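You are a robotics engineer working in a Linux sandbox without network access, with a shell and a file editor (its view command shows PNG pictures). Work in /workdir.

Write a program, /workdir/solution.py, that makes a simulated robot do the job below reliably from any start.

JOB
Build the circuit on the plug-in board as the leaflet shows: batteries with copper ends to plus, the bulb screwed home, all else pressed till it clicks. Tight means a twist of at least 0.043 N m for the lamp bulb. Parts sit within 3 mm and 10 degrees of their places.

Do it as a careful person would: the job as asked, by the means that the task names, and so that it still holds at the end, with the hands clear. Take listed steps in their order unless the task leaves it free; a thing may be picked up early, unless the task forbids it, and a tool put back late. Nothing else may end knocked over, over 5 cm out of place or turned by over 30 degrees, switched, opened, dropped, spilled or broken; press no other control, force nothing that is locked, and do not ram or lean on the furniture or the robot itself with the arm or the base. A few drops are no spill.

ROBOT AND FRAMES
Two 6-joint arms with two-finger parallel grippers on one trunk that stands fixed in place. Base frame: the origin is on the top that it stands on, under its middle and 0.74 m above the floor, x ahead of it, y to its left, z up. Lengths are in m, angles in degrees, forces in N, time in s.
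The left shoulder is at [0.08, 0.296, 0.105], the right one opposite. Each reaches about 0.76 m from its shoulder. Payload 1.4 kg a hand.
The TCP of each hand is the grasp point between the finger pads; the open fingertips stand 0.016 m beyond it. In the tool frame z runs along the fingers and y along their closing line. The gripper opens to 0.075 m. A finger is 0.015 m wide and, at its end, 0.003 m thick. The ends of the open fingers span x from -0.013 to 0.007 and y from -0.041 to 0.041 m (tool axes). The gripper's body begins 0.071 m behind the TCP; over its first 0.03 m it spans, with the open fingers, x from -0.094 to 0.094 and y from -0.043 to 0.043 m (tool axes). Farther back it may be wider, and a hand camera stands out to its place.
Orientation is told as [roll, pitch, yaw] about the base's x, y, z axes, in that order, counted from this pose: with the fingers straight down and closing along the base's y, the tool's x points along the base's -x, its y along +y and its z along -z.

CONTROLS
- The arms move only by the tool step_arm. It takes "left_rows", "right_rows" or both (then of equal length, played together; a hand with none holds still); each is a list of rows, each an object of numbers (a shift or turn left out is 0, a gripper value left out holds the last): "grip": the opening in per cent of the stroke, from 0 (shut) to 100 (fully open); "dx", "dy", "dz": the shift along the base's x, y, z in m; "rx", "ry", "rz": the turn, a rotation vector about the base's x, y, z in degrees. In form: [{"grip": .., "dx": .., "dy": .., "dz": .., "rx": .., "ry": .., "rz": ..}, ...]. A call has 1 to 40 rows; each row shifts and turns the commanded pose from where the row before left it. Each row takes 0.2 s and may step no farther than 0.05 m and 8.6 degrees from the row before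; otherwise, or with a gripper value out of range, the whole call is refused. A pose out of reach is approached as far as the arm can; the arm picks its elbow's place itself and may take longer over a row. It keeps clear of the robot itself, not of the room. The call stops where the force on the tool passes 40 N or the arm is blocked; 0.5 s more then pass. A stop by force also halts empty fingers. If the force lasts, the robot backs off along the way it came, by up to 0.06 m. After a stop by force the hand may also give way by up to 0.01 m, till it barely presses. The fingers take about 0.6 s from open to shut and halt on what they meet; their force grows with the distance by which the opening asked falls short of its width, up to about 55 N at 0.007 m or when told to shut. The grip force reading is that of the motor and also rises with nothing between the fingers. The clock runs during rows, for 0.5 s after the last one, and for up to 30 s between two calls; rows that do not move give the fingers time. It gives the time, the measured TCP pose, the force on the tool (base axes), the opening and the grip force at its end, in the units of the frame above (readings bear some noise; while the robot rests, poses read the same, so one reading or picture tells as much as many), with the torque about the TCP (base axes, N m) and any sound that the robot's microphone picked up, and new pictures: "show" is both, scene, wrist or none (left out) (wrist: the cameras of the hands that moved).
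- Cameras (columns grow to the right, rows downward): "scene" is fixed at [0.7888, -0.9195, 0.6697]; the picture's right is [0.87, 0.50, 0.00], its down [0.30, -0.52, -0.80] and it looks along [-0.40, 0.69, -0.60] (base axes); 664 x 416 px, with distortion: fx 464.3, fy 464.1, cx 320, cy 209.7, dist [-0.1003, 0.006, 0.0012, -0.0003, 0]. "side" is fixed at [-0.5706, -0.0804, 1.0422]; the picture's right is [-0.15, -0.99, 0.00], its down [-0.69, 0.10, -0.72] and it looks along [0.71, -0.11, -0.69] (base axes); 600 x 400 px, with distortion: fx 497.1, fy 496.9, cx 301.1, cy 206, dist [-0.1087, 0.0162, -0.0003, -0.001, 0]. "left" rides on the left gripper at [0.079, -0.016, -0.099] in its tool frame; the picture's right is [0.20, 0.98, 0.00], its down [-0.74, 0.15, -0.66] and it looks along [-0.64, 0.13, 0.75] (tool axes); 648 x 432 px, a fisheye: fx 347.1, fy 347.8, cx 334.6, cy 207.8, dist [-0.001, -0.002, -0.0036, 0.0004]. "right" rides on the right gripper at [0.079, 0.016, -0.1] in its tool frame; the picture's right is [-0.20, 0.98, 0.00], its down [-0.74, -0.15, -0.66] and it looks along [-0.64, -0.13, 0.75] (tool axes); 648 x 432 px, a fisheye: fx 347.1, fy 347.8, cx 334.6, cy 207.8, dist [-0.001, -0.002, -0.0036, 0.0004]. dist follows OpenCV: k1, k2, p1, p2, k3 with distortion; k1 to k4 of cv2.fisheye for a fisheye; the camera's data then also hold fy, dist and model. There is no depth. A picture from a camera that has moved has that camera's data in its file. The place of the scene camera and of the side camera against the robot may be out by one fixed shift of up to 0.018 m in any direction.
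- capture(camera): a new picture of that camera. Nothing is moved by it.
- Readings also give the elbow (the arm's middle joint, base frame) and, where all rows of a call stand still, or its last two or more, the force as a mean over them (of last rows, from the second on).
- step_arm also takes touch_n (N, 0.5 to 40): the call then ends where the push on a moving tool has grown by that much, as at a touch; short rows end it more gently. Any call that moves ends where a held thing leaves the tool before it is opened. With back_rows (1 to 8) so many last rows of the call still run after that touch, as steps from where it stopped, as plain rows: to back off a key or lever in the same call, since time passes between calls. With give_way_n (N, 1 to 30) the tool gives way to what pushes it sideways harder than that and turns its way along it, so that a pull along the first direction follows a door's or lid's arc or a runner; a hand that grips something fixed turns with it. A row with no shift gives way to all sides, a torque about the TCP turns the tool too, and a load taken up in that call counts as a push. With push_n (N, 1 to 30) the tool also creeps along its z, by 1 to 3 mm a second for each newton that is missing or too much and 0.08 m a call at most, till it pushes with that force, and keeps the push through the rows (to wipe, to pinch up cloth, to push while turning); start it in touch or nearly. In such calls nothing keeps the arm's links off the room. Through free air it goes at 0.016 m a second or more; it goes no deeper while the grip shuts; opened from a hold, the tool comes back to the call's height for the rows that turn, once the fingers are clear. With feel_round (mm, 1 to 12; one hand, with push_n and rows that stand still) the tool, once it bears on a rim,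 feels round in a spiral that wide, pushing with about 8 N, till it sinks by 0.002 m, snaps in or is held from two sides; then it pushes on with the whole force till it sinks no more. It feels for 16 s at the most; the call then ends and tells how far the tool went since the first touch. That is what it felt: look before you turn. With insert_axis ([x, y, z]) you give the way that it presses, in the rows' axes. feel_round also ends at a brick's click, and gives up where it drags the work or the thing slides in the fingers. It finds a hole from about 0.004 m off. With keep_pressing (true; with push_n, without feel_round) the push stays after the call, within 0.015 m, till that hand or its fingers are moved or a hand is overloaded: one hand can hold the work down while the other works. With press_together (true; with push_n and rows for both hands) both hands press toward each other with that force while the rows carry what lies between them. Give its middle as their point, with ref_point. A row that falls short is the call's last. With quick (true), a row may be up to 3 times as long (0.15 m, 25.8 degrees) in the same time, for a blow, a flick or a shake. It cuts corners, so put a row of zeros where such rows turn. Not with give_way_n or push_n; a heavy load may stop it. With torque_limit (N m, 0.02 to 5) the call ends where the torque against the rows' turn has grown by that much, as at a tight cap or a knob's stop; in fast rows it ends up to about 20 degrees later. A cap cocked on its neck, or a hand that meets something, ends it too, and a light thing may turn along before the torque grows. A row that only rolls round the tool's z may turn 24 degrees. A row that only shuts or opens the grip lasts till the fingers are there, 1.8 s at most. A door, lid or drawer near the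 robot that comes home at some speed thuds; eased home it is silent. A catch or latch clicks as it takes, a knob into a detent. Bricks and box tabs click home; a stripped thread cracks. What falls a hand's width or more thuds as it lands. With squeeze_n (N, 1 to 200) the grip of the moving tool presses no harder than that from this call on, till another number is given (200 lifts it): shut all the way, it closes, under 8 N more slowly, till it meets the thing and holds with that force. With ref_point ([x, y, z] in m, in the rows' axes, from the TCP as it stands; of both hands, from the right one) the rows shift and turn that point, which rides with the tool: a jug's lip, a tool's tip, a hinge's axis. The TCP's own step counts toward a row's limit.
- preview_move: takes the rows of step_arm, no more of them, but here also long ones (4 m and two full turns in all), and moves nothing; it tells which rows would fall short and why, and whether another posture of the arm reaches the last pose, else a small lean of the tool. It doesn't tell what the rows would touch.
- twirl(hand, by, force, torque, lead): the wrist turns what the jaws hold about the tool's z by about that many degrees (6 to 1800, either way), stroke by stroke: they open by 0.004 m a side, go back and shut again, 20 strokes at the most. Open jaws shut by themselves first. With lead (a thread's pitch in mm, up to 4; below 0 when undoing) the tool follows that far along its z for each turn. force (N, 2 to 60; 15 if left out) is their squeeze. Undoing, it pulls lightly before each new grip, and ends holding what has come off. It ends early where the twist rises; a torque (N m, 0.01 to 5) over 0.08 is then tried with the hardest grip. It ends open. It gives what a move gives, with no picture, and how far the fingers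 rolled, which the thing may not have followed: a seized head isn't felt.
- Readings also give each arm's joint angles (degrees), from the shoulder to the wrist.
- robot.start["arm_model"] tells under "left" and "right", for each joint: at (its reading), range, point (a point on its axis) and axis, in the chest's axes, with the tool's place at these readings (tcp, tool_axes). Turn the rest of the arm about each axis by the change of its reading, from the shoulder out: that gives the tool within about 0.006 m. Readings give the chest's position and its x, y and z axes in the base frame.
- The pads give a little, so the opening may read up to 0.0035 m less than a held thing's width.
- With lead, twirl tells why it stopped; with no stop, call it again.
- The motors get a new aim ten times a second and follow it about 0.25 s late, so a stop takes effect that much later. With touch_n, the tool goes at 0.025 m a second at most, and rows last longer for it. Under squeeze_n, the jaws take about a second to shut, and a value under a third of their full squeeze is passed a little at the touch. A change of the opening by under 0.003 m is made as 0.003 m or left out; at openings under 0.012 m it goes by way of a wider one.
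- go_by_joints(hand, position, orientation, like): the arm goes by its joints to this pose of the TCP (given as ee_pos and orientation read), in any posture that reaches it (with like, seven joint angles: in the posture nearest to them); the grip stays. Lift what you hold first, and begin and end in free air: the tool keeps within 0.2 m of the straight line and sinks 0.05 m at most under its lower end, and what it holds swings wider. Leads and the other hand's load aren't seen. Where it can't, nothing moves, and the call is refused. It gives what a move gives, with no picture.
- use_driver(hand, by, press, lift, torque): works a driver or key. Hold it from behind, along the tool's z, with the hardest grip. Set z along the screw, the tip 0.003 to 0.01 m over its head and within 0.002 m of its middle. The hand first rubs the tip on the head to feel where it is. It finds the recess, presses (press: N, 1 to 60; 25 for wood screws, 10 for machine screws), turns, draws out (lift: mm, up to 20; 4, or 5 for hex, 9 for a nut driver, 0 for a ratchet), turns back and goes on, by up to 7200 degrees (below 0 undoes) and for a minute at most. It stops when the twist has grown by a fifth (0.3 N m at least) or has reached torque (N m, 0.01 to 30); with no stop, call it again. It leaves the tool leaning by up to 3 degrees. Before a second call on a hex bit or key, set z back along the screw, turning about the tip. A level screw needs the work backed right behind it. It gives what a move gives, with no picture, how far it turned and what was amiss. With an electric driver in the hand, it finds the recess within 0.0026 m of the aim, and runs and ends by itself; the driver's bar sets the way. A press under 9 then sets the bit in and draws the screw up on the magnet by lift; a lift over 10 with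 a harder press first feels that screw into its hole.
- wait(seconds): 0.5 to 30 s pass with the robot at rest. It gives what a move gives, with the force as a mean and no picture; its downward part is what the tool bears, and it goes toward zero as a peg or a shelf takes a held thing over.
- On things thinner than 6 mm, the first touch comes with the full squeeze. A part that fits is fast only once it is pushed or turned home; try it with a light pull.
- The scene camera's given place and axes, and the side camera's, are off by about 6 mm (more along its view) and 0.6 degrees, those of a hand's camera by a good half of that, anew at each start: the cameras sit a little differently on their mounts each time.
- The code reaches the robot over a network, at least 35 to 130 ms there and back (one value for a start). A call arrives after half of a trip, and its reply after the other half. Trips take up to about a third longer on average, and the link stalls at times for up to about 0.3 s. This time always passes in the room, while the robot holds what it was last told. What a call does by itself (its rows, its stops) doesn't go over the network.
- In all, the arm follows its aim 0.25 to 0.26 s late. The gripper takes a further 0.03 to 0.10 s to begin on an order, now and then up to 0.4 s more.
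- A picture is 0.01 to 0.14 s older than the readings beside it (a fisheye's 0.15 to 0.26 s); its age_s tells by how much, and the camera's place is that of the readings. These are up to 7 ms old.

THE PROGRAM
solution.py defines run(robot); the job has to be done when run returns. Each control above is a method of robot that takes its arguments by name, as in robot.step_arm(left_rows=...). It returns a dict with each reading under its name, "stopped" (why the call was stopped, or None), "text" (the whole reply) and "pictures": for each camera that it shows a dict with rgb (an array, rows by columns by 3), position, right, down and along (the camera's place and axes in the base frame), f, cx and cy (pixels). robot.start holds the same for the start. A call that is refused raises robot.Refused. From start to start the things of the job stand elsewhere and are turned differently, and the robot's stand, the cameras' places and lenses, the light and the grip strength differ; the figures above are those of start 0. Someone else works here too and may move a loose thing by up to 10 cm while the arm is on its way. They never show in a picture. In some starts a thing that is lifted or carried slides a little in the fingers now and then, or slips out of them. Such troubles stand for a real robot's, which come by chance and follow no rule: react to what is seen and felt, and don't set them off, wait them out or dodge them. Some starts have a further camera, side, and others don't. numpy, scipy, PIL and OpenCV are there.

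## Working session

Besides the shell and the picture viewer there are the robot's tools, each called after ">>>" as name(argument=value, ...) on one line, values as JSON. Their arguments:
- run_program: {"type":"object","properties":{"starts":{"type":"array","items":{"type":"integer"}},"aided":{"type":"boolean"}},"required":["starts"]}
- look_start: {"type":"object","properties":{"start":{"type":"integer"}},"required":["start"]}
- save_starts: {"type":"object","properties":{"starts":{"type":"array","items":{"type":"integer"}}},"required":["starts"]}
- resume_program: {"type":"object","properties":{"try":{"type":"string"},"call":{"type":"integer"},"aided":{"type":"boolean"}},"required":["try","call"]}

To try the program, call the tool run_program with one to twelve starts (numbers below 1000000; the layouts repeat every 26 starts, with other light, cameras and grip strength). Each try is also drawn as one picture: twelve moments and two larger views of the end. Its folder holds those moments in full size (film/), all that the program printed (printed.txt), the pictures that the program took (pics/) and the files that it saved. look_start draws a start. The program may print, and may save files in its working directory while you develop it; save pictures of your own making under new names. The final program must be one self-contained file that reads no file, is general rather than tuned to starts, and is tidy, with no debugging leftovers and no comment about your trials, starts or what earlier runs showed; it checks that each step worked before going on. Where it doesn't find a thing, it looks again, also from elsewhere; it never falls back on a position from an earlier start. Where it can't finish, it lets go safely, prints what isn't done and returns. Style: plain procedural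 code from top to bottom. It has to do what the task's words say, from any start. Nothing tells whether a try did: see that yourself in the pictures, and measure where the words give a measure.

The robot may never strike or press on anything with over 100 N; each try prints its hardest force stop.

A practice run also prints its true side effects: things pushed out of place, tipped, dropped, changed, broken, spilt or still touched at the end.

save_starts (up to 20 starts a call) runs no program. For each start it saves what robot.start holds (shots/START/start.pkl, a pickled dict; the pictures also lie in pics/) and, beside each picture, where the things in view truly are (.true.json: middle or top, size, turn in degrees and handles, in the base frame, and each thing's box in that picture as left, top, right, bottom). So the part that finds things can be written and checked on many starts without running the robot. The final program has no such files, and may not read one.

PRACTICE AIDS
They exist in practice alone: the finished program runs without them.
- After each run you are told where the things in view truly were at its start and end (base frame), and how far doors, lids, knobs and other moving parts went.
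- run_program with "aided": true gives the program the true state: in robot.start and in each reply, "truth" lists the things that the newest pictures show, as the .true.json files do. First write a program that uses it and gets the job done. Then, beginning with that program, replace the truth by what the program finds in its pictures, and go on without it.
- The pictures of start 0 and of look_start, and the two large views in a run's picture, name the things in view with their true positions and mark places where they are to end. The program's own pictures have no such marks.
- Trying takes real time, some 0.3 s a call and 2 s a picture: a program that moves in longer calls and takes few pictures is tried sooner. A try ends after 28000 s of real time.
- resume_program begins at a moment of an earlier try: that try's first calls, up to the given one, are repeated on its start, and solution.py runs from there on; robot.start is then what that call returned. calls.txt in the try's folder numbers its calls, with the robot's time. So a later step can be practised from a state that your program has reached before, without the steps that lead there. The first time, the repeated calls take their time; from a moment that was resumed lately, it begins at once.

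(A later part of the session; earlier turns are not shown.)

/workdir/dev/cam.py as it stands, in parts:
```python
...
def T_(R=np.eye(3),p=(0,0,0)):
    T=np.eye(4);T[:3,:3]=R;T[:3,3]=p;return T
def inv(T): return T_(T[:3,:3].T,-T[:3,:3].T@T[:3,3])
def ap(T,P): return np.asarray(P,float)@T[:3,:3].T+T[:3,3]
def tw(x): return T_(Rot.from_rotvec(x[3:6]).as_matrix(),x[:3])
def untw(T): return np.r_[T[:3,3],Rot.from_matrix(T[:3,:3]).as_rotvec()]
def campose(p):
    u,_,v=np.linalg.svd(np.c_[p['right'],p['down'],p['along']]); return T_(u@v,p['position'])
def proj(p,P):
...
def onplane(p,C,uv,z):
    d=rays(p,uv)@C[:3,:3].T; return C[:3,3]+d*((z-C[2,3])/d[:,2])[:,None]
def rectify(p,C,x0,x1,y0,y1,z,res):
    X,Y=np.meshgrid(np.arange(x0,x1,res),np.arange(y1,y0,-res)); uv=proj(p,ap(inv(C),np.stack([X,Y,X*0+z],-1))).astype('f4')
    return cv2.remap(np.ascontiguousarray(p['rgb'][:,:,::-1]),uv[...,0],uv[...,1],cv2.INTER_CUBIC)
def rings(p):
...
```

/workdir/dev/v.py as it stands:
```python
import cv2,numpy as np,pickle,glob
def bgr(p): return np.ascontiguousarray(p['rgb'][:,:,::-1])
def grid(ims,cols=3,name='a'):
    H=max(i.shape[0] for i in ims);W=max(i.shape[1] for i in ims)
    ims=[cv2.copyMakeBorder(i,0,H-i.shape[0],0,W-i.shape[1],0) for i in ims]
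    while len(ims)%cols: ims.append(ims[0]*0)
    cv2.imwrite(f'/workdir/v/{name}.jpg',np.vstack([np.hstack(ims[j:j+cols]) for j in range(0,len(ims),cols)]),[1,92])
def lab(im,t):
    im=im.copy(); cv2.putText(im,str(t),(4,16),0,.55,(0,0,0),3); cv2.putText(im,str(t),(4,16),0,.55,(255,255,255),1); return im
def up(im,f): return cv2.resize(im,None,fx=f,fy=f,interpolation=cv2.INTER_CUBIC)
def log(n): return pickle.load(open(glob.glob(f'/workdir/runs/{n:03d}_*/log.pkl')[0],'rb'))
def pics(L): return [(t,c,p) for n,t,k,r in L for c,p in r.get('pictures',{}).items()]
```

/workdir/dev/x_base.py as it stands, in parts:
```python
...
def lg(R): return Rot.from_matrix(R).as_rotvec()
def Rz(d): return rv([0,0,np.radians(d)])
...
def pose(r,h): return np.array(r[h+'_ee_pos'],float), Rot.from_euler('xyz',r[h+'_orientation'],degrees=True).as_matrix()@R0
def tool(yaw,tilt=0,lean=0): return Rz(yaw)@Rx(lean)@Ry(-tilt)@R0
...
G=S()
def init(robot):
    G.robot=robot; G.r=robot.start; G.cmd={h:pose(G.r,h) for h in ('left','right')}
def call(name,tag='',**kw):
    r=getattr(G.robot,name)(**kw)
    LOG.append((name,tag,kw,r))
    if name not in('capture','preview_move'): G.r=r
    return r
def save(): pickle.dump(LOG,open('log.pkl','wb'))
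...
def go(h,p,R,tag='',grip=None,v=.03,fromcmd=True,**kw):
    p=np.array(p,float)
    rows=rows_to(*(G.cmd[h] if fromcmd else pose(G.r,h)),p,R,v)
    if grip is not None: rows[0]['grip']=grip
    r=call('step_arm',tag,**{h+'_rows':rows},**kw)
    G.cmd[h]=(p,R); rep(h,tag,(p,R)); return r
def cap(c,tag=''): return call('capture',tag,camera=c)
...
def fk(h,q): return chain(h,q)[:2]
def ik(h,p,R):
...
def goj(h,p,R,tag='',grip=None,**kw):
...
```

View /workdir/v/a.jpg

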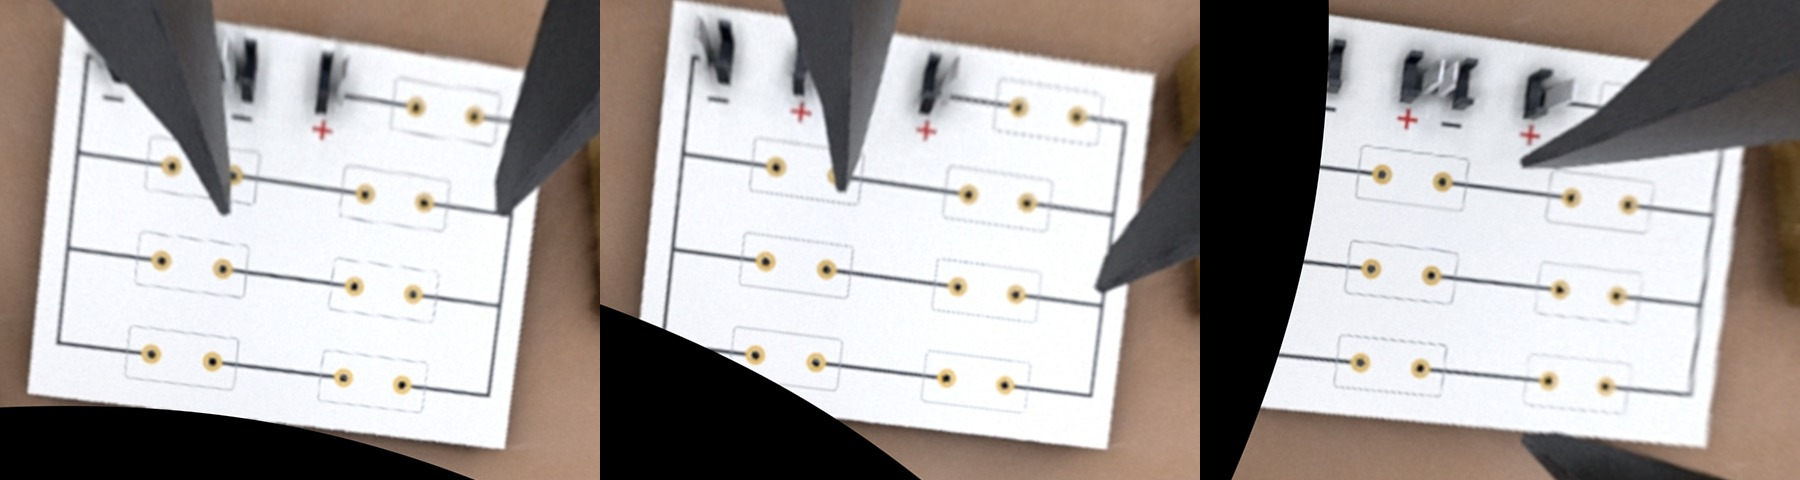

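```bash
cd /workdir/dev; cat > ba.py <<'E'
from v import *
from x_base import *
from cam import *
from scipy.optimize import least_squares
S=[(.068,.069),(-.048,.023),(.048,.023),(-.048,-.023),(.048,-.023),(-.048,-.069),(.048,-.069)]
RG=np.array([[x+s*.015,y,.02] for x,y in S for s in(-1,1)])
def pnp(p,B,RG=RG):
    uv=rings(p); C=inv(B)@campose(p)
    if len(uv)<4: return None
    W=onplane(p,C,uv,.02)[:,:2]; best=None
    for a in np.arange(-12,12.1,2):
        Wr=W@Rz(a)[:2,:2].T
        for i in range(len(W)):
            for j in range(14):
                t=RG[j,:2]-Wr[i]
                if np.linalg.norm(t)>.028: continue
                D=np.linalg.norm(Wr[:,None]+t-RG[:,:2],axis=2); sc=np.minimum(D.min(1),.008).sum()+.05*np.linalg.norm(t)
                if best is None or sc<best[0]: best=(sc,D)
    D=best[1]; ok=D.min(1)<.01; idx=D.argmin(1)[ok]; uv=uv[ok]
    r=least_squares(lambda x:np.r_[(proj(p,ap(inv(C@tw(x)),RG[idx]))-uv).ravel(),x*[5,5,5,1,1,1]],np.zeros(6),loss='soft_l1',f_scale=.5)
    return C@tw(r.x),idx,uv,r.fun[:-6].std()
if __name__=='__main__':
    L=log(6); B=T_(Rz(-59),[.374,-.196,0]); obs=[]
    for t,c,p in pics(L)[:30]:
        o=pnp(p,B)
        if o and len(o[1])>=7: obs.append((t,p)+o); print(t,len(o[1]),'%.2f'%o[3],end=' | ')
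    def f(x):
        P=RG.copy();P[:,:2]+=x[:28].reshape(14,2); out=[x[:28]*30]
        for k,(t,p,C,idx,uv,_) in enumerate(obs): out.append((proj(p,ap(inv(C@tw(x[28+6*k:34+6*k])),P[idx]))-uv).ravel())
        return np.concatenate(out)
    r=least_squares(f,np.zeros(28+6*len(obs)),loss='soft_l1',f_scale=.5); print(r.fun[28:].std(),np.median(abs(r.fun[28:])))
    print(np.round((RG[:,:2]+r.x[:28].reshape(14,2))*1000,2))
    ims=[]
    for k,(t,p,C,idx,uv,_) in enumerate(obs):
        C=C@tw(r.x[28+6*k:34+6*k])
        if t in('B31','B10'):
            im=rectify(p,C,-.13,.13,-.105,.105,.02,.00025)
            cv2.rectangle(im,(40,40),(1000,800),(0,0,255),1); ims.append(im)
    grid(ims,2)
E
python3 ba.py
```

```text
B-80 12 0.08 | B-59 12 0.08 | B-20 13 0.09 | B10 13 0.12 | B31 13 0.10 | B70 13 0.08 | B100 13 0.12 | C-59 11 0.09 | C-20 9 0.09 | s 8 0.11 | s0_4 9 0.08 | s0_8 9 0.09 | s0_4 9 0.10 | s0_0 8 0.08 | s1_4 9 0.09 | s1_8 9 0.07 | s1_4 9 0.07 | s1_0 9 0.15 | s2_4 8 0.07 | s2_8 8 0.10 | s2_4 9 0.10 | s2_0 8 0.09 | g60 9 0.10 | g30 8 0.12 | g20 9 0.13 | g0 11 0.12 | g100 8 0.07 | 0.07909176558340825 0.043491167618100235
[[ 53.07  69.1 ]
 [ 82.99  69.11]
 [-62.99  23.01]
 [-33.    23.03]
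 [ 33.01  23.01]
 [ 62.98  22.95]
 [-62.95 -23.02]
 [-32.97 -23.02]
 [ 32.99 -23.04]
 [ 62.96 -23.04]
 [-62.91 -69.02]
 [-32.95 -69.04]
 [ 32.92 -69.04]
 [ 62.85 -68.99]]
```

View /workdir/v/a.jpg

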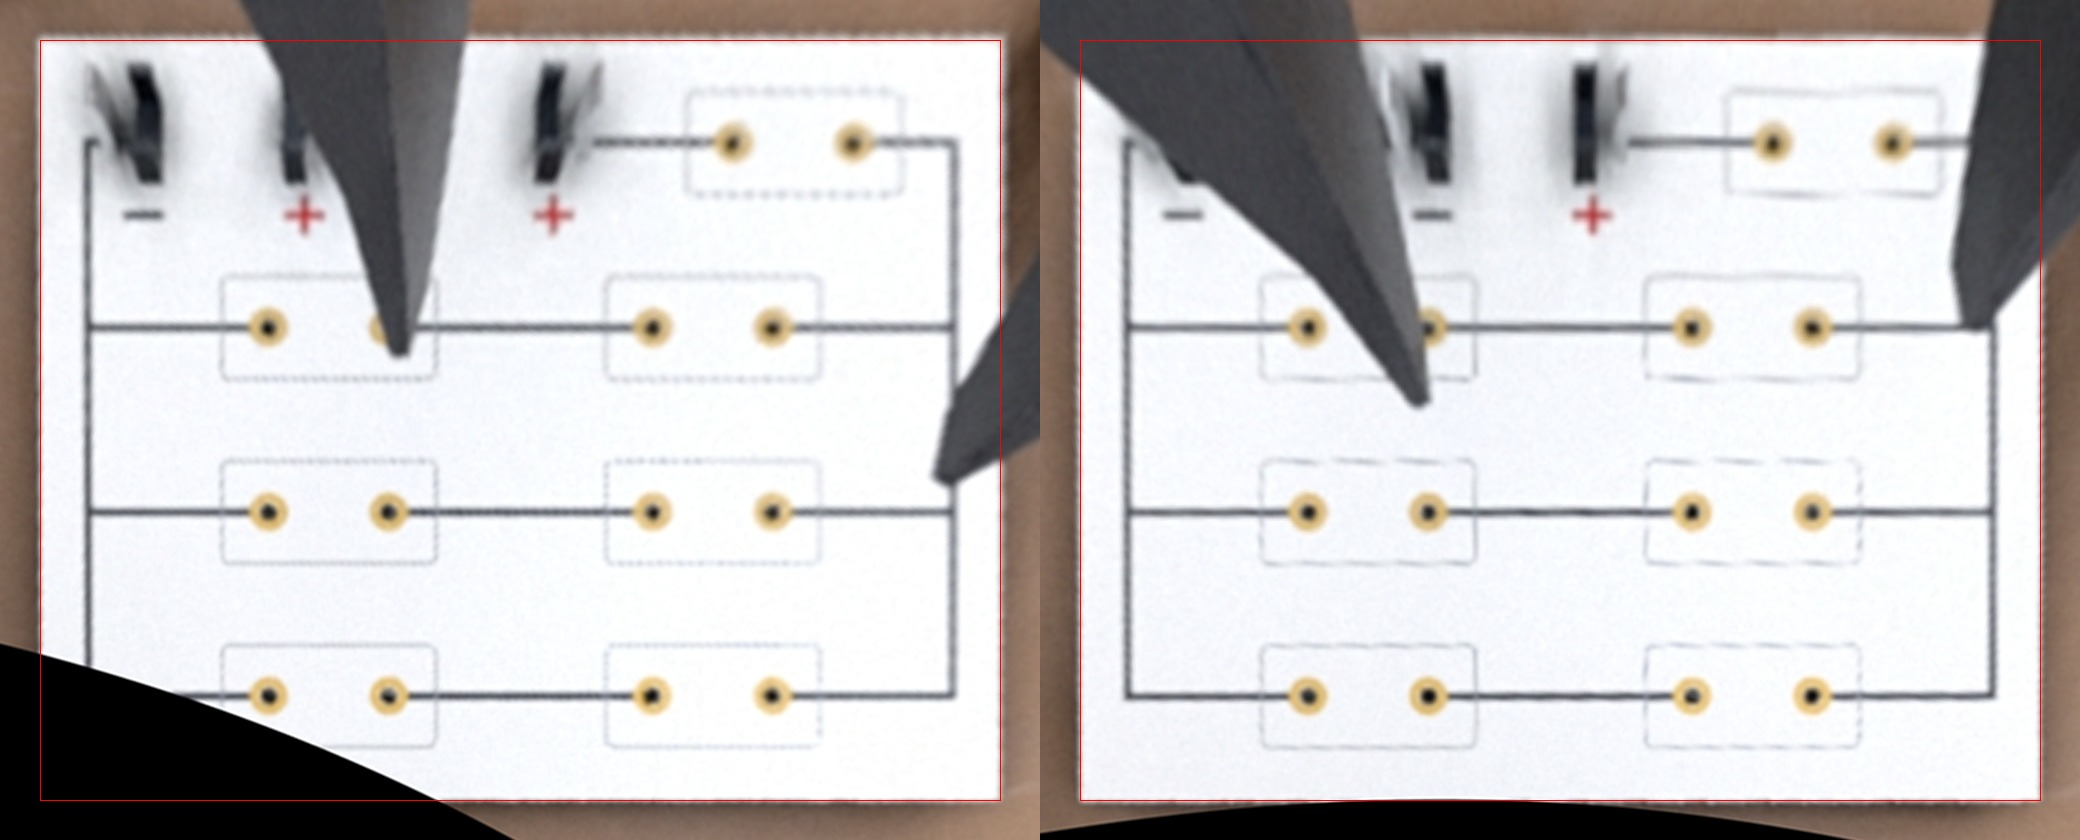

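```bash
cd /workdir/dev; cat > em.py <<'E'
from ba import *
L=log(6); B=T_(Rz(-59),[.374,-.196,0]); obs=[]; last=None
for n,t,k,r in L:
    if n=='step_arm': last=r
    if n=='capture' and len(obs)<27:
        p=r['pictures']['right']; o=pnp(p,B)
        if o and len(o[1])>=7:
            T=T_(*pose(last,'right')[::-1]); M=inv(T)@campose(p); Tt=B@o[0]@inv(M)
            q=ik('right',*pose(last,'right')); qt=ik('right',Tt[:3,3],Tt[:3,:3]); obs.append((t,q,B@o[0],M))
            print(t.ljust(6),np.round(q),np.round((Tt[:3,3]-T[:3,3])*1000,1),np.round(np.degrees(lg(Tt[:3,:3]@T[:3,:3].T)),1),np.round(qt-q,2))
print(M)
def f(x):
    out=[x[:6]*.1,x[6:12]*[.3,.3,.3,2,2,2]*100,x[12:15]*[2000,2000,200]]
    for t,q,C,M in obs:
        Cp=T_(*fk('right',q+x[:6])[::-1])@M@tw(x[6:12]); C=B@T_(Rz(np.degrees(x[14])),[x[12],x[13],x[15]])@inv(B)@C
        out.append(untw(inv(Cp)@C)*[1000,1000,1000,200,200,200])
    return np.concatenate(out)
r=least_squares(f,np.zeros(16)); print(r.x); print(np.round(r.fun[15:].reshape(-1,6),1)[:12])
E
python3 em.py
```

```text
B-80   [14.  9. 95. 76. 85. 94.] [-5.1  0.8 -3.9] [-3.8 -0.9  6.5] [ 2.38  0.44 -0.43  0.31  3.88 -4.17]
B-59   [13. 11. 92. 78. 85. 72.] [-5.7  1.3 -4.6] [-3.5 -1.   6.5] [ 2.72  0.08  0.23 -0.21  3.78 -3.7 ]
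B-20   [13. 17. 85. 83. 87. 34.] [-2.6 -0.7 -2.3] [-2.9 -0.6  6.4] [ 2.32  0.26 -0.1   0.12  3.28 -3.85]
B10    [15. 20. 81. 84. 89.  5.] [-0.1 -0.8 -0.9] [-2.9 -0.4  6.5] [ 2.28  0.27 -0.05  0.11  3.27 -3.97]
B31    [ 17.  21.  79.  84.  91. -14.] [ 1.7 -0.7  0.4] [-3.  -0.1  6.6] [ 2.16  0.49 -0.36  0.47  3.32 -4.21]
B70    [ 20.  21.  80.  83.  94. -50.] [3.1 1.1 1.9] [-3.4  0.1  6.4] [ 2.07  0.55 -0.37  0.7   3.46 -4.12]
B100   [ 22.  18.  83.  80.  95. -78.] [3.1 2.2 2.2] [-4.   0.2  6.4] [ 2.    0.73 -0.49  1.    3.73 -4.31]
C-59   [ 26.  23.  83.  72. 110.  84.] [-3.9  2.1 -0.9] [-4.6  0.6  6.5] [ 2.28  0.99 -0.88  0.81  3.66 -4.64]
C-20   [ 25.  21.  86.  59. 104.  43.] [-4.9  1.6 -1.6] [-5.1 -0.   5.9] [ 2.45  0.54 -0.19  0.59  3.66 -4.59]
s      [11. 18. 98. 64. 90. 69.] [-5.4  1.5 -2.4] [-3.5 -0.2  6.8] [ 2.4   0.31 -0.33  0.42  3.43 -4.42]
s0_4   [10. 19. 97. 64. 90. 69.] [-4.6  1.9 -2.9] [-3.4 -0.3  6.8] [ 2.39  0.38 -0.32  0.21  3.38 -4.37]
s0_8   [10. 20. 96. 64. 90. 69.] [-4.4  2.  -2.9] [-3.4 -0.3  6.8] [ 2.4   0.41 -0.36  0.2   3.44 -4.36]
s0_4   [10. 20. 97. 64. 90. 69.] [-4.4  1.7 -3.1] [-3.4 -0.3  6.8] [ 2.36  0.43 -0.33  0.18  3.42 -4.39]
s0_0   [10. 18. 98. 64. 90. 69.] [-4.3  0.8 -2.9] [-3.3 -0.3  6.7] [ 2.23  0.33 -0.24  0.13  3.39 -4.41]
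s1_4   [11. 18. 98. 64. 90. 70.] [-4.5  0.7 -3. ] [-3.5 -0.2  6.6] [ 2.25  0.44 -0.36  0.31  3.48 -4.37]
s1_8   [11. 18. 98. 64. 90. 70.] [-4.   0.2 -3.1] [-3.4 -0.4  6.5] [ 2.12  0.42 -0.31  0.16  3.44 -4.41]
s1_4   [11. 18. 98. 64. 90. 70.] [-4.6  1.7 -2.8] [-3.5 -0.3  6.8] [ 2.41  0.45 -0.42  0.31  3.46 -4.35]
s1_0   [10. 18. 98. 64. 90. 69.] [-4.5  1.8 -2.8] [-3.5 -0.2  6.8] [ 2.43  0.48 -0.47  0.35  3.46 -4.31]
s2_4   [10. 18. 98. 64. 90. 69.] [-4.4  1.5 -3.1] [-3.4 -0.2  6.7] [ 2.35  0.48 -0.38  0.24  3.42 -4.3 ]
s2_8   [10. 18. 97. 65. 90. 69.] [-4.9  1.5 -3. ] [-3.4 -0.4  6.8] [ 2.39  0.22 -0.06  0.01  3.41 -4.39]
s2_4   [10. 18. 97. 65. 90. 69.] [-4.7  1.6 -2.7] [-3.4 -0.3  6.8] [ 2.37  0.31 -0.26  0.2   3.41 -4.39]
s2_0   [10. 18. 98. 64. 90. 69.] [-4.5  1.6 -2.7] [-3.3 -0.3  6.8] [ 2.36  0.32 -0.25  0.14  3.36 -4.4 ]
g60    [10. 18. 98. 64. 90. 69.] [-4.5  1.5 -2.8] [-3.4 -0.2  6.8] [ 2.37  0.44 -0.41  0.3   3.42 -4.37]
g30    [10. 18. 98. 64. 90. 69.] [-4.4  1.2 -2.9] [-3.5 -0.2  6.7] [ 2.33  0.46 -0.39  0.29  3.45 -4.36]
g20    [10. 18. 98. 64. 90. 69.] [-4.5  1.6 -2.9] [-3.5 -0.2  6.7] [ 2.41  0.44 -0.38  0.28  3.49 -4.32]
g0     [10. 18. 98. 64. 90. 69.] [-4.6  1.4 -2.8] [-3.5 -0.3  6.7] [ 2.4   0.41 -0.36  0.28  3.5  -4.31]
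g100   [10. 18. 98. 64. 90. 69.] [-4.7  1.6 -2.8] [-3.5 -0.3  6.8] [ 2.42  0.33 -0.28  0.21  3.47 -4.33]
[[-0.2019 -0.7398 -0.6418  0.0791]
 [ 0.9794 -0.1532 -0.1315  0.017 ]
 [-0.001  -0.6551  0.7555 -0.1002]
 [ 0.      0.      0.      1.    ]]
[ 2.1405  0.4502 -0.0379  0.1803  3.5667 -4.8143  0.0009  0.0006 -0.0023  0.0003  0.0041  0.0034  0.0001 -0.0002  0.0057  0.0008]
[[-0.4  0.   0.4 -1.  -0.1  0.2]
 [-0.6 -2.4 -0.1 -1.2 -0.1  0.8]
 [ 0.8 -0.3  0.2 -0.3 -0.8  1.4]
 [ 0.8 -0.3  0.9 -0.9 -0.9  1.1]
 [-0.1  0.4  0.8 -0.2 -0.8  0.5]
 [-0.  -0.2  0.4  0.4 -1.1  1. ]
 [-0.2 -0.6  0.   1.2  0.   1.1]
 [-0.5 -0.2  1.1 -0.3 -0.2 -2. ]
 [-1.  -0.7 -0.2  0.4  0.1 -2.1]
 [-0.6  0.3 -0.8  0.2  0.2 -0.6]
 [ 0.1  0.1 -0.5  0.3  0.4 -0.1]
 [ 0.3  0.1 -0.4  0.   0.5 -0.1]]
```

```bash
cd /workdir/dev
cat > cal6.py <<'E'
from ba import *
X=np.array([2.1405,0.4502,-0.0379,0.1803,3.5667,-4.8143,0.0009,0.0006,-0.0023,0.0003,0.0041,0.0034])
def shots(n,X=X,h='right'):
    out={}; last=None
    for nm,t,k,r in log(n):
        if nm!='capture': last=r if h+'_ee_pos' in r else last
        if h in r.get('pictures',{}):
            p=r['pictures'][h]; T=T_(*pose(last,h)[::-1]); M=inv(T)@campose(p)@tw(X[6:])
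            Tt=T_(*fk(h,ik(h,*pose(last,h))+X[:6])[::-1]); p=dict(p,C=Tt@M,T=Tt,M=M,gap=last[h+'_finger_gap']); out[t]=p
    return out
def crop(p,P,r=.035,size=380):
    c=ap(inv(p['C']),P); uv=proj(p,c); w=r/np.linalg.norm(c)*p['f']; s=size/2/w
    A=np.array([[-s,0,size/2+s*uv[0]],[0,-s,size/2+s*uv[1]]]); return cv2.warpAffine(bgr(p),A,(size,size),flags=cv2.INTER_CUBIC),A
E
python3 -c "
from cal6 import *
d=shots(6); ims=[]
for n,P in dict(motor=[.127,-.044,.055],buz=[.208,-.064,.04],link=[.142,-.126,.04],bulb=[.212,.105,.03],prop=[.249,.145,.025],lamp=[.495,-.36,.04],sw=[.552,-.417,.04],bat=[.643,-.483,.02]).items():
    ts=[t for t in d if t.startswith(n)]
    for t in (ts if n in('bulb','prop','bat') else ts[1:3]): ims.append(lab(crop(d[t],P,dict(bulb=.025,bat=.06).get(n,.035))[0],t))
grid(ims,5)
"
```

```text
(no output)
```

View /workdir/v/a.jpg

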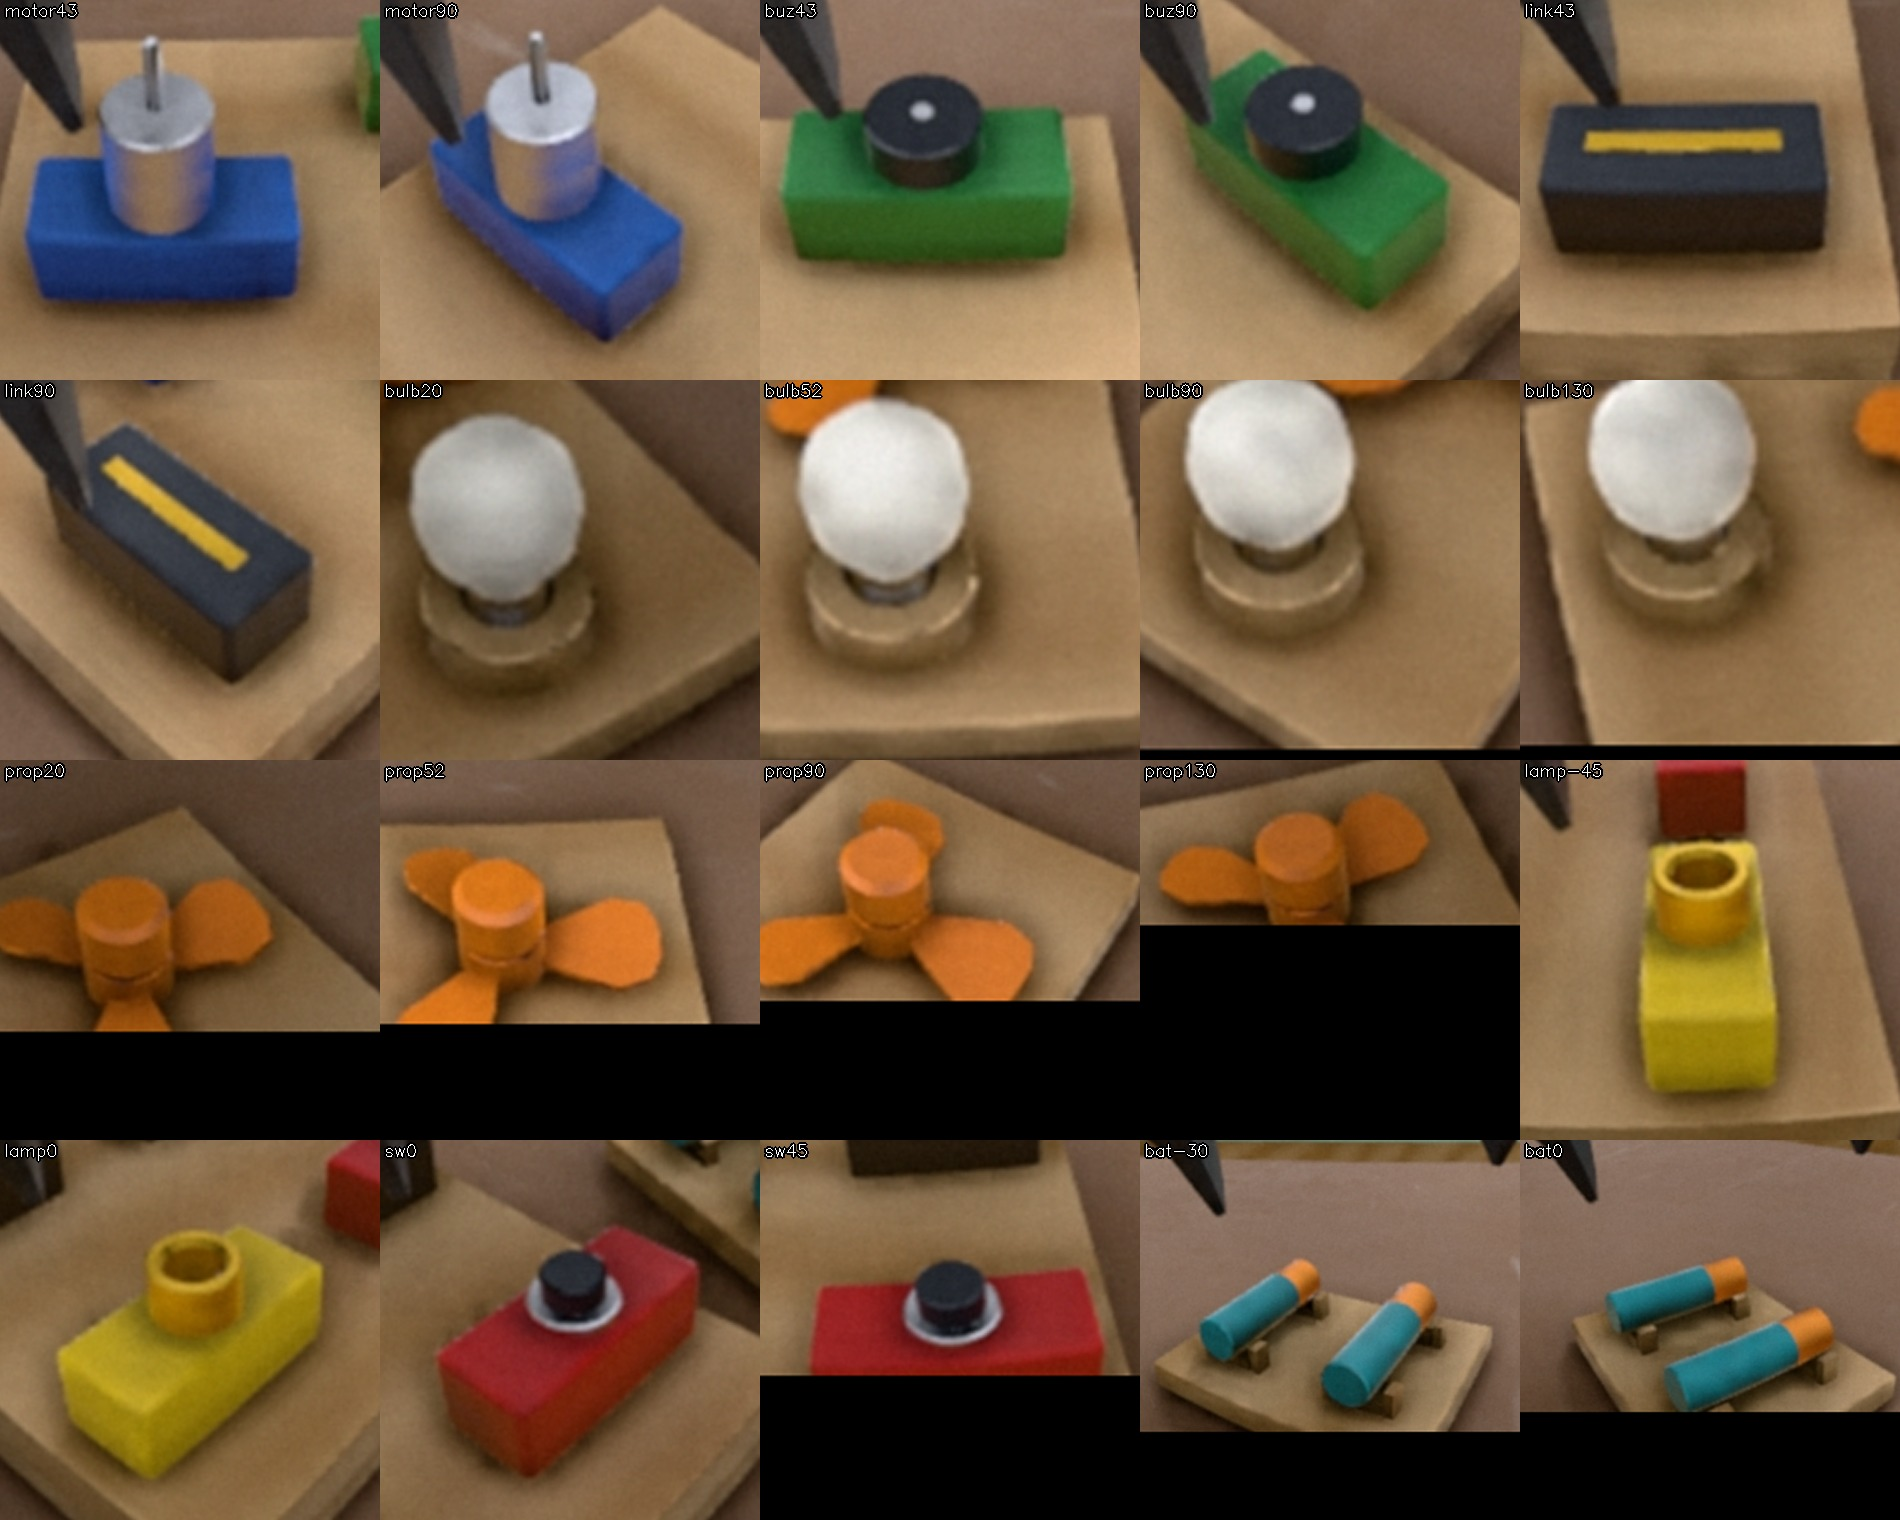

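```bash
cd /workdir; cat > dev/x_two.py <<'E'
import sys; sys.path.insert(0,'/workdir/dev')
from cam import *
import ba
X=np.array([2.1405,0.4502,-0.0379,0.1803,3.5667,-4.8143,0.0009,0.0006,-0.0023,0.0003,0.0041,0.0034])
h='right'
def toread(T):
    q=ik(h,T[:3,3],T[:3,:3]); return fk(h,q-X[:6])
def true(): return T_(*fk(h,ik(h,*pose(G.r,h))+X[:6])[::-1])
def brief(tag):
    r=G.r; extra={k:v for k,v in r.items() if not k.startswith(('left_','right_','chest','right joints')) and k not in('text','pictures','truth','time_s','stopped')}
    print(tag,'t=%.1f'%r['time_s'],np.round(true()[:3,3]*1000,1),'F',r[h+'_force'],r[h+'_ft_torque'],'gap',r[h+'_finger_gap'],r[h+'_gripper_force'],r['stopped'] or '',extra or '')
def rep(h,tag='',tgt=None): pass
def move(T,tag='',fine=0,line=False,**kw):
    p,R=toread(T)
    (go if line else goj)(h,p,R,tag,**kw)
    for i in range(fine):
        pm,Rm=pose(G.r,h); e=p-pm
        if np.linalg.norm(e)<.0005: break
        go(h,G.cmd[h][0]+e,R@Rm.T@G.cmd[h][1],tag)
    brief(tag)
def step(tag,rows,**kw):
    r=call('step_arm',tag,right_rows=rows,**kw); brief(tag)
    d=sum(np.array([w.get('dx',0),w.get('dy',0),w.get('dz',0)]) for w in rows)
    G.cmd[h]=(G.cmd[h][0]+d,G.cmd[h][1]) if not r['stopped'] and 'push_n' not in kw else pose(r,h)
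    return r
def look(B,tag):
    p=cap(h,tag)['pictures'][h]; Tm=T_(*pose(G.r,h)[::-1]); M=inv(Tm)@campose(p)@tw(X[6:]); C=true()@M
    p=dict(p,position=C[:3,3],right=C[:3,0],down=C[:3,1],along=C[:3,2])
    o=ba.pnp(p,B); Bn=C@inv(o[0]); print('look',len(o[1]),o[3],np.round(untw(inv(B)@Bn)*[1e3,1e3,1e3,57,57,57],1)); return Bn
def UP(z): return T_(p=[0,0,z])
E
cat > dev/e3.py <<'E'
def run(robot):
    init(robot)
    try:
        B=T_(Rz(-59.33),[.3741,-.1958,0])
        goj(h,[.30,-.3,.14],tool(0),'mid')
        K=T_(Rz(-47),[.142,-.126,.026]); g=T_(tool(180,0),[0,0,.019])
        move(UP(.07)@K@g,'pre',grip=60); cap(h,'pre')
        move(UP(.02)@K@g,'pre2',fine=3,line=True); cap(h,'pre2')
        move(K@g,'at',fine=3,line=True); cap(h,'at')
        step('close',[dict(grip=0)]); cap(h,'closed'); print(G.r['text'])
        move(UP(.02)@K@g,'lift',line=True,v=.004); cap(h,'lift')
        move(UP(.07)@K@g,'lift',line=True); cap(h,'lift2'); cap('scene','lift2')
        g2=T_(tool(0,0),[0,0,.019]); S=T_(p=[-.048,.023,.02])
        goj(h,[.27,-.15,.13],tool(30),'mid')
        move(UP(.06)@B@S@g2,'over',fine=2); B=look(B,'over')
        move(UP(.018)@B@S@g2,'low',fine=4,line=True); B=look(B,'low')
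        move(UP(.016)@B@S@g2,'low',fine=4,line=True)
        for i in range(11): step('dn',[dict(dz=-.001)]*2)
        cap(h,'dn')
        r=step('push',[{}]*10,push_n=12); print(r['text'])
        r=step('push',[{}]*10,push_n=25); cap(h,'pushed')
        step('open',[dict(grip=50)]); cap(h,'open')
        step('up',[dict(dz=.02)]*3); cap(h,'up')
    finally: save()
E
cat dev/x_base.py dev/x_two.py dev/e3.py > solution.py
```

```text
(no output)
```

>>> run_program(starts=[0], aided=true)

```text
start 0: the program ran to its end; ended at 53 s after 52 calls; force stops 0; side effects: circuit link0 is still touched; picture: runs/007_start0/film.png
truly, at the start (base frame, m): circuit board middle [0.374, -0.196, 0.02], turned -59.0 degrees; battery middle [0.623, -0.493, 0.023], turned -63.0 degrees; battery middle [0.663, -0.473, 0.023], turned -63.0 degrees; switch block middle [0.552, -0.417, 0.035], turned -45.0 degrees; link block middle [0.142, -0.126, 0.03], turned -47.0 degrees; lamp block middle [0.495, -0.36, 0.036], turned -45.0 degrees; motor block middle [0.127, -0.044, 0.048], turned -47.0 degrees; link block middle [0.552, -0.304, 0.03], turned -45.0 degrees; link block middle [0.609, -0.36, 0.03], turned -45.0 degrees; buzzer block middle [0.208, -0.064, 0.035], turned -47.0 degrees; lamp bulb middle [0.212, 0.105, 0.03], turned -38.0 degrees; toy propeller middle [0.249, 0.145, 0.023], turned -38.0 degrees; bulb holder middle [0.234, 0.133, 0.011], turned -38.0 degrees; leaflet middle [0.618, -0.042, 0.133], turned -37.0 degrees; small block holder middle [0.151, -0.07, 0.013], turned -47.0 degrees
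truly, at the end (base frame, m): circuit board middle [0.374, -0.196, 0.02], turned -59.0 degrees; battery middle [0.623, -0.493, 0.023], turned -63.0 degrees; battery middle [0.663, -0.473, 0.023], turned -63.0 degrees; switch block middle [0.552, -0.417, 0.035], turned -45.0 degrees; link block middle [0.369, -0.15, 0.038], turned 121.0 degrees; lamp block middle [0.495, -0.36, 0.036], turned -45.0 degrees; motor block middle [0.128, -0.044, 0.048], turned -47.0 degrees; link block middle [0.552, -0.304, 0.03], turned -45.0 degrees; link block middle [0.609, -0.36, 0.03], turned -45.0 degrees; buzzer block middle [0.208, -0.064, 0.035], turned -47.0 degrees; lamp bulb middle [0.212, 0.105, 0.03], turned -38.0 degrees; toy propeller middle [0.249, 0.145, 0.023], turned -38.0 degrees; bulb holder middle [0.234, 0.133, 0.011], turned -38.0 degrees; small block holder middle [0.152, -0.069, 0.013], turned -47.0 degrees; leaflet middle [0.618, -0.042, 0.133], turned -37.0 degrees; large block holder middle [0.552, -0.36, 0.013], turned -45.0 degrees
4556529 [-0.4 -0.2  1.   0.1  0.4  0.5]
low t=29.2 [ 368.9 -142.9   58.5] F [-0.1, -0.5, 1.1] [-0.01, 0.02, -0.04] gap 0.0212 55.4  
look 7 0.09004267624048952 [-0.5 -0.6 -0.3 -0.  -0.   0. ]
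low t=33.5 [ 368.4 -141.6   55.6] F [-0.1, -1.0, -1.1] [-0.01, -0.05, 0.05] gap 0.0212 54.7  
dn t=34.5 [ 368.7 -141.7   55.4] F [1.1, -0.6, -0.1] [-0.01, 0.05, 0.02] gap 0.0212 54.3  
dn t=35.6 [ 368.9 -141.7   54.8] F [0.3, -0.1, -0.3] [-0.02, 0.0, -0.01] gap 0.0212 54.8  
dn t=36.6 [ 368.2 -142.1   52.6] F [5.1, 0.8, 1.3] [-0.01, 0.06, 0.04] gap 0.0212 54.9  
dn t=37.6 [ 368.4 -142.    50.9] F [0.2, -0.5, 0.5] [-0.04, 0.01, 0.03] gap 0.0212 55.0  
dn t=38.7 [ 368.4 -141.8   49.8] F [0.7, 0.2, 0.0] [0.0, -0.04, -0.02] gap 0.0212 54.8  
dn t=39.7 [ 368.4 -141.8   49.7] F [0.3, 0.1, 2.4] [-0.05, -0.03, -0.01] gap 0.0212 55.3  
dn t=40.7 [ 368.4 -141.7   49.6] F [1.5, -0.5, 4.5] [-0.09, 0.03, 0.02] gap 0.0212 54.9  
dn t=41.7 [ 368.3 -141.4   49.4] F [4.7, 0.9, 6.9] [-0.08, 0.09, 0.02] gap 0.0212 54.8  
dn t=42.8 [ 368.3 -141.4   49.3] F [4.9, -1.0, 7.0] [-0.06, 0.12, 0.02] gap 0.0212 54.5  
dn t=43.9 [ 368.3 -141.6   49.2] F [2.9, 0.0, 8.2] [-0.08, 0.09, 0.01] gap 0.0212 54.7  
dn t=44.9 [ 368.2 -141.6   48.9] F [3.0, 0.0, 8.3] [-0.11, 0.15, -0.01] gap 0.0212 54.4  
push t=47.6 [ 367.7 -141.6   48.4] F [-1.2, -2.9, 11.4] [-0.09, 0.09, 0.02] gap 0.0212 54.9  
time_s: 47.6
left_ee_pos: [0.3875, 0.2206, 0.1236]
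left_orientation: [0.0, 1.3, 0.0]
left_force: [-0.3, 0.6, -0.4]
left_mean force: [0.04, -0.01, -0.21]
left_ft_torque: [0.03, 0.01, -0.02]
left_finger_gap: 0.075
left_gripper_force: 0.0
left_joint angles: [12.0, 25.5, 0.0, 73.7, 82.0, 89.7, 12.0]
left_elbow: [0.1911, 0.272, 0.3427]
right_ee_pos: [0.3745, -0.1416, 0.0541]
right_orientation: [2.2, 4.2, -66.1]
right_force: [-1.2, -2.9, 11.4]
right_mean force: [2.15, -1.86, 12.11]
right_ft_torque: [-0.09, 0.09, 0.02]
right_finger_gap: 0.0212
right_gripper_force: 54.9
right_joint angles: [17.5, 18.1, 0.0, 100.8, 59.4, 85.5, 83.7]
right_elbow: [0.157, -0.2691, 0.3561]
right joints allow a turn about the tool's z of: [30.0, -210.0]
chest position: [0.0001, -0.0001, 0.1049]
chest axes: [[1.0, 0.0, 0.0001], [0.0, 1.0, -0.0001], [-0.0001, 0.0001, 1.0]]
push t=50.3 [ 367.4 -141.5   46.9] F [-0.6, -4.5, 24.0] [-0.25, 0.3, 0.03] gap 0.0212 55.1  
open t=51.2 [ 369.1 -140.3   36.4] F [-2.2, -3.5, 16.3] [-0.41, 0.37, 0.06] gap 0.0372 0.7  
up t=52.6 [ 368.  -140.3   62.8] F [-0.9, -1.5, -1.6] [0.04, -0.02, 0.06] gap 0.0372 0.1
```

```bash
cd /workdir/dev; head -12 ../runs/007_start0/printed.txt | cut -c1-200;  grep -E '^(lift|over|low|look)' ../runs/007_start0/printed.txt | cut -c1-200; python3 -c "
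from v import *
P=pics(log(7))
grid([lab(bgr(p)[0:300,150:500],t) for t,c,p in P if c=='right'],5)
"
```

```text
pre t=6.8 [ 142.7 -127.7  115.4] F [-1.6, -2.4, -3.0] [0.03, -0.02, -0.03] gap 0.045 0.0  
pre2 t=10.4 [ 141.6 -126.7   63.8] F [-0.5, 1.6, -1.3] [-0.01, 0.01, 0.03] gap 0.045 0.0  
at t=13.8 [ 142.  -125.9   46.4] F [-1.3, -2.0, 6.5] [0.16, -0.13, 0.03] gap 0.0448 0.1  
close t=15.5 [ 142.6 -125.3   46.5] F [0.1, -0.2, 6.3] [0.03, 0.0, 0.0] gap 0.0212 55.0  
time_s: 15.5
left_ee_pos: [0.3875, 0.2206, 0.1236]
left_orientation: [0.0, 1.3, 0.0]
left_force: [-0.5, 0.4, -0.2]
left_mean force: [-0.01, 0.14, -0.17]
left_ft_torque: [-0.04, 0.01, 0.01]
left_finger_gap: 0.075
left_gripper_force: 0.0
lift t=17.6 [ 142.4 -126.5   64. ] F [-0.2, 3.3, 0.7] [-0.03, -0.04, -0.06] gap 0.0212 54.4  
lift t=18.8 [ 141.8 -127.3  113.5] F [1.1, -1.7, -2.2] [0.08, -0.02, 0.01] gap 0.0212 55.6  
over t=27.1 [ 370.2 -142.4   99. ] F [0.7, 0.9, -0.4] [0.03, 0.01, 0.02] gap 0.0212 55.1  
look 7 0.05448739664556529 [-0.4 -0.2  1.   0.1  0.4  0.5]
low t=29.2 [ 368.9 -142.9   58.5] F [-0.1, -0.5, 1.1] [-0.01, 0.02, -0.04] gap 0.0212 55.4  
look 7 0.09004267624048952 [-0.5 -0.6 -0.3 -0.  -0.   0. ]
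low t=33.5 [ 368.4 -141.6   55.6] F [-0.1, -1.0, -1.1] [-0.01, -0.05, 0.05] gap 0.0212 54.7  
```

View /workdir/v/a.jpg

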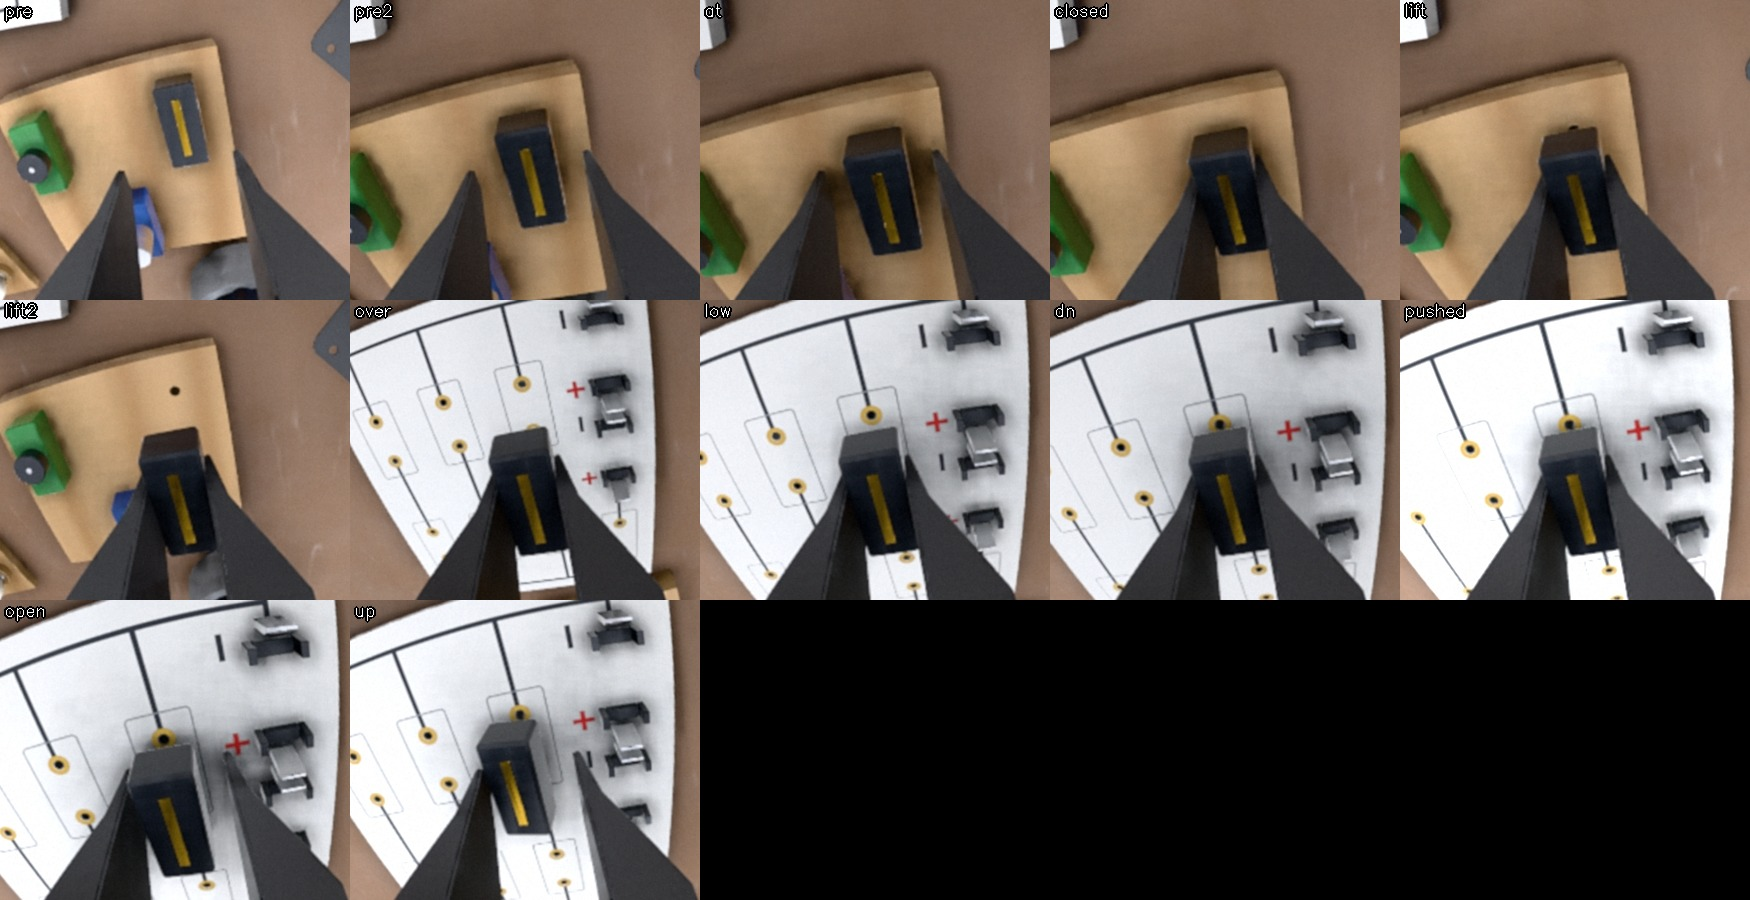

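```bash
cd /workdir/dev; python3 -c "
from cal6 import *
d=shots(6); ims=[]
for t in ('g100','g0'):
    im=bgr(d[t]).astype('f4'); im=(255*(im/255)**.55).astype('u1'); im=up(im[130:432,100:600],3)
    for x in range(100,600,50): cv2.putText(im,str(x),((x-100)*3,14),0,.5,(0,0,255),1); cv2.line(im,((x-100)*3+1,0),((x-100)*3+1,8),(0,0,255))
    for y in range(150,432,50): cv2.putText(im,str(y),(0,(y-130)*3),0,.5,(0,0,255),1); cv2.line(im,(0,(y-130)*3+1),(8,(y-130)*3+1),(0,0,255))
    ims.append(im)
grid(ims,1)
"
```

```text
(no output)
```

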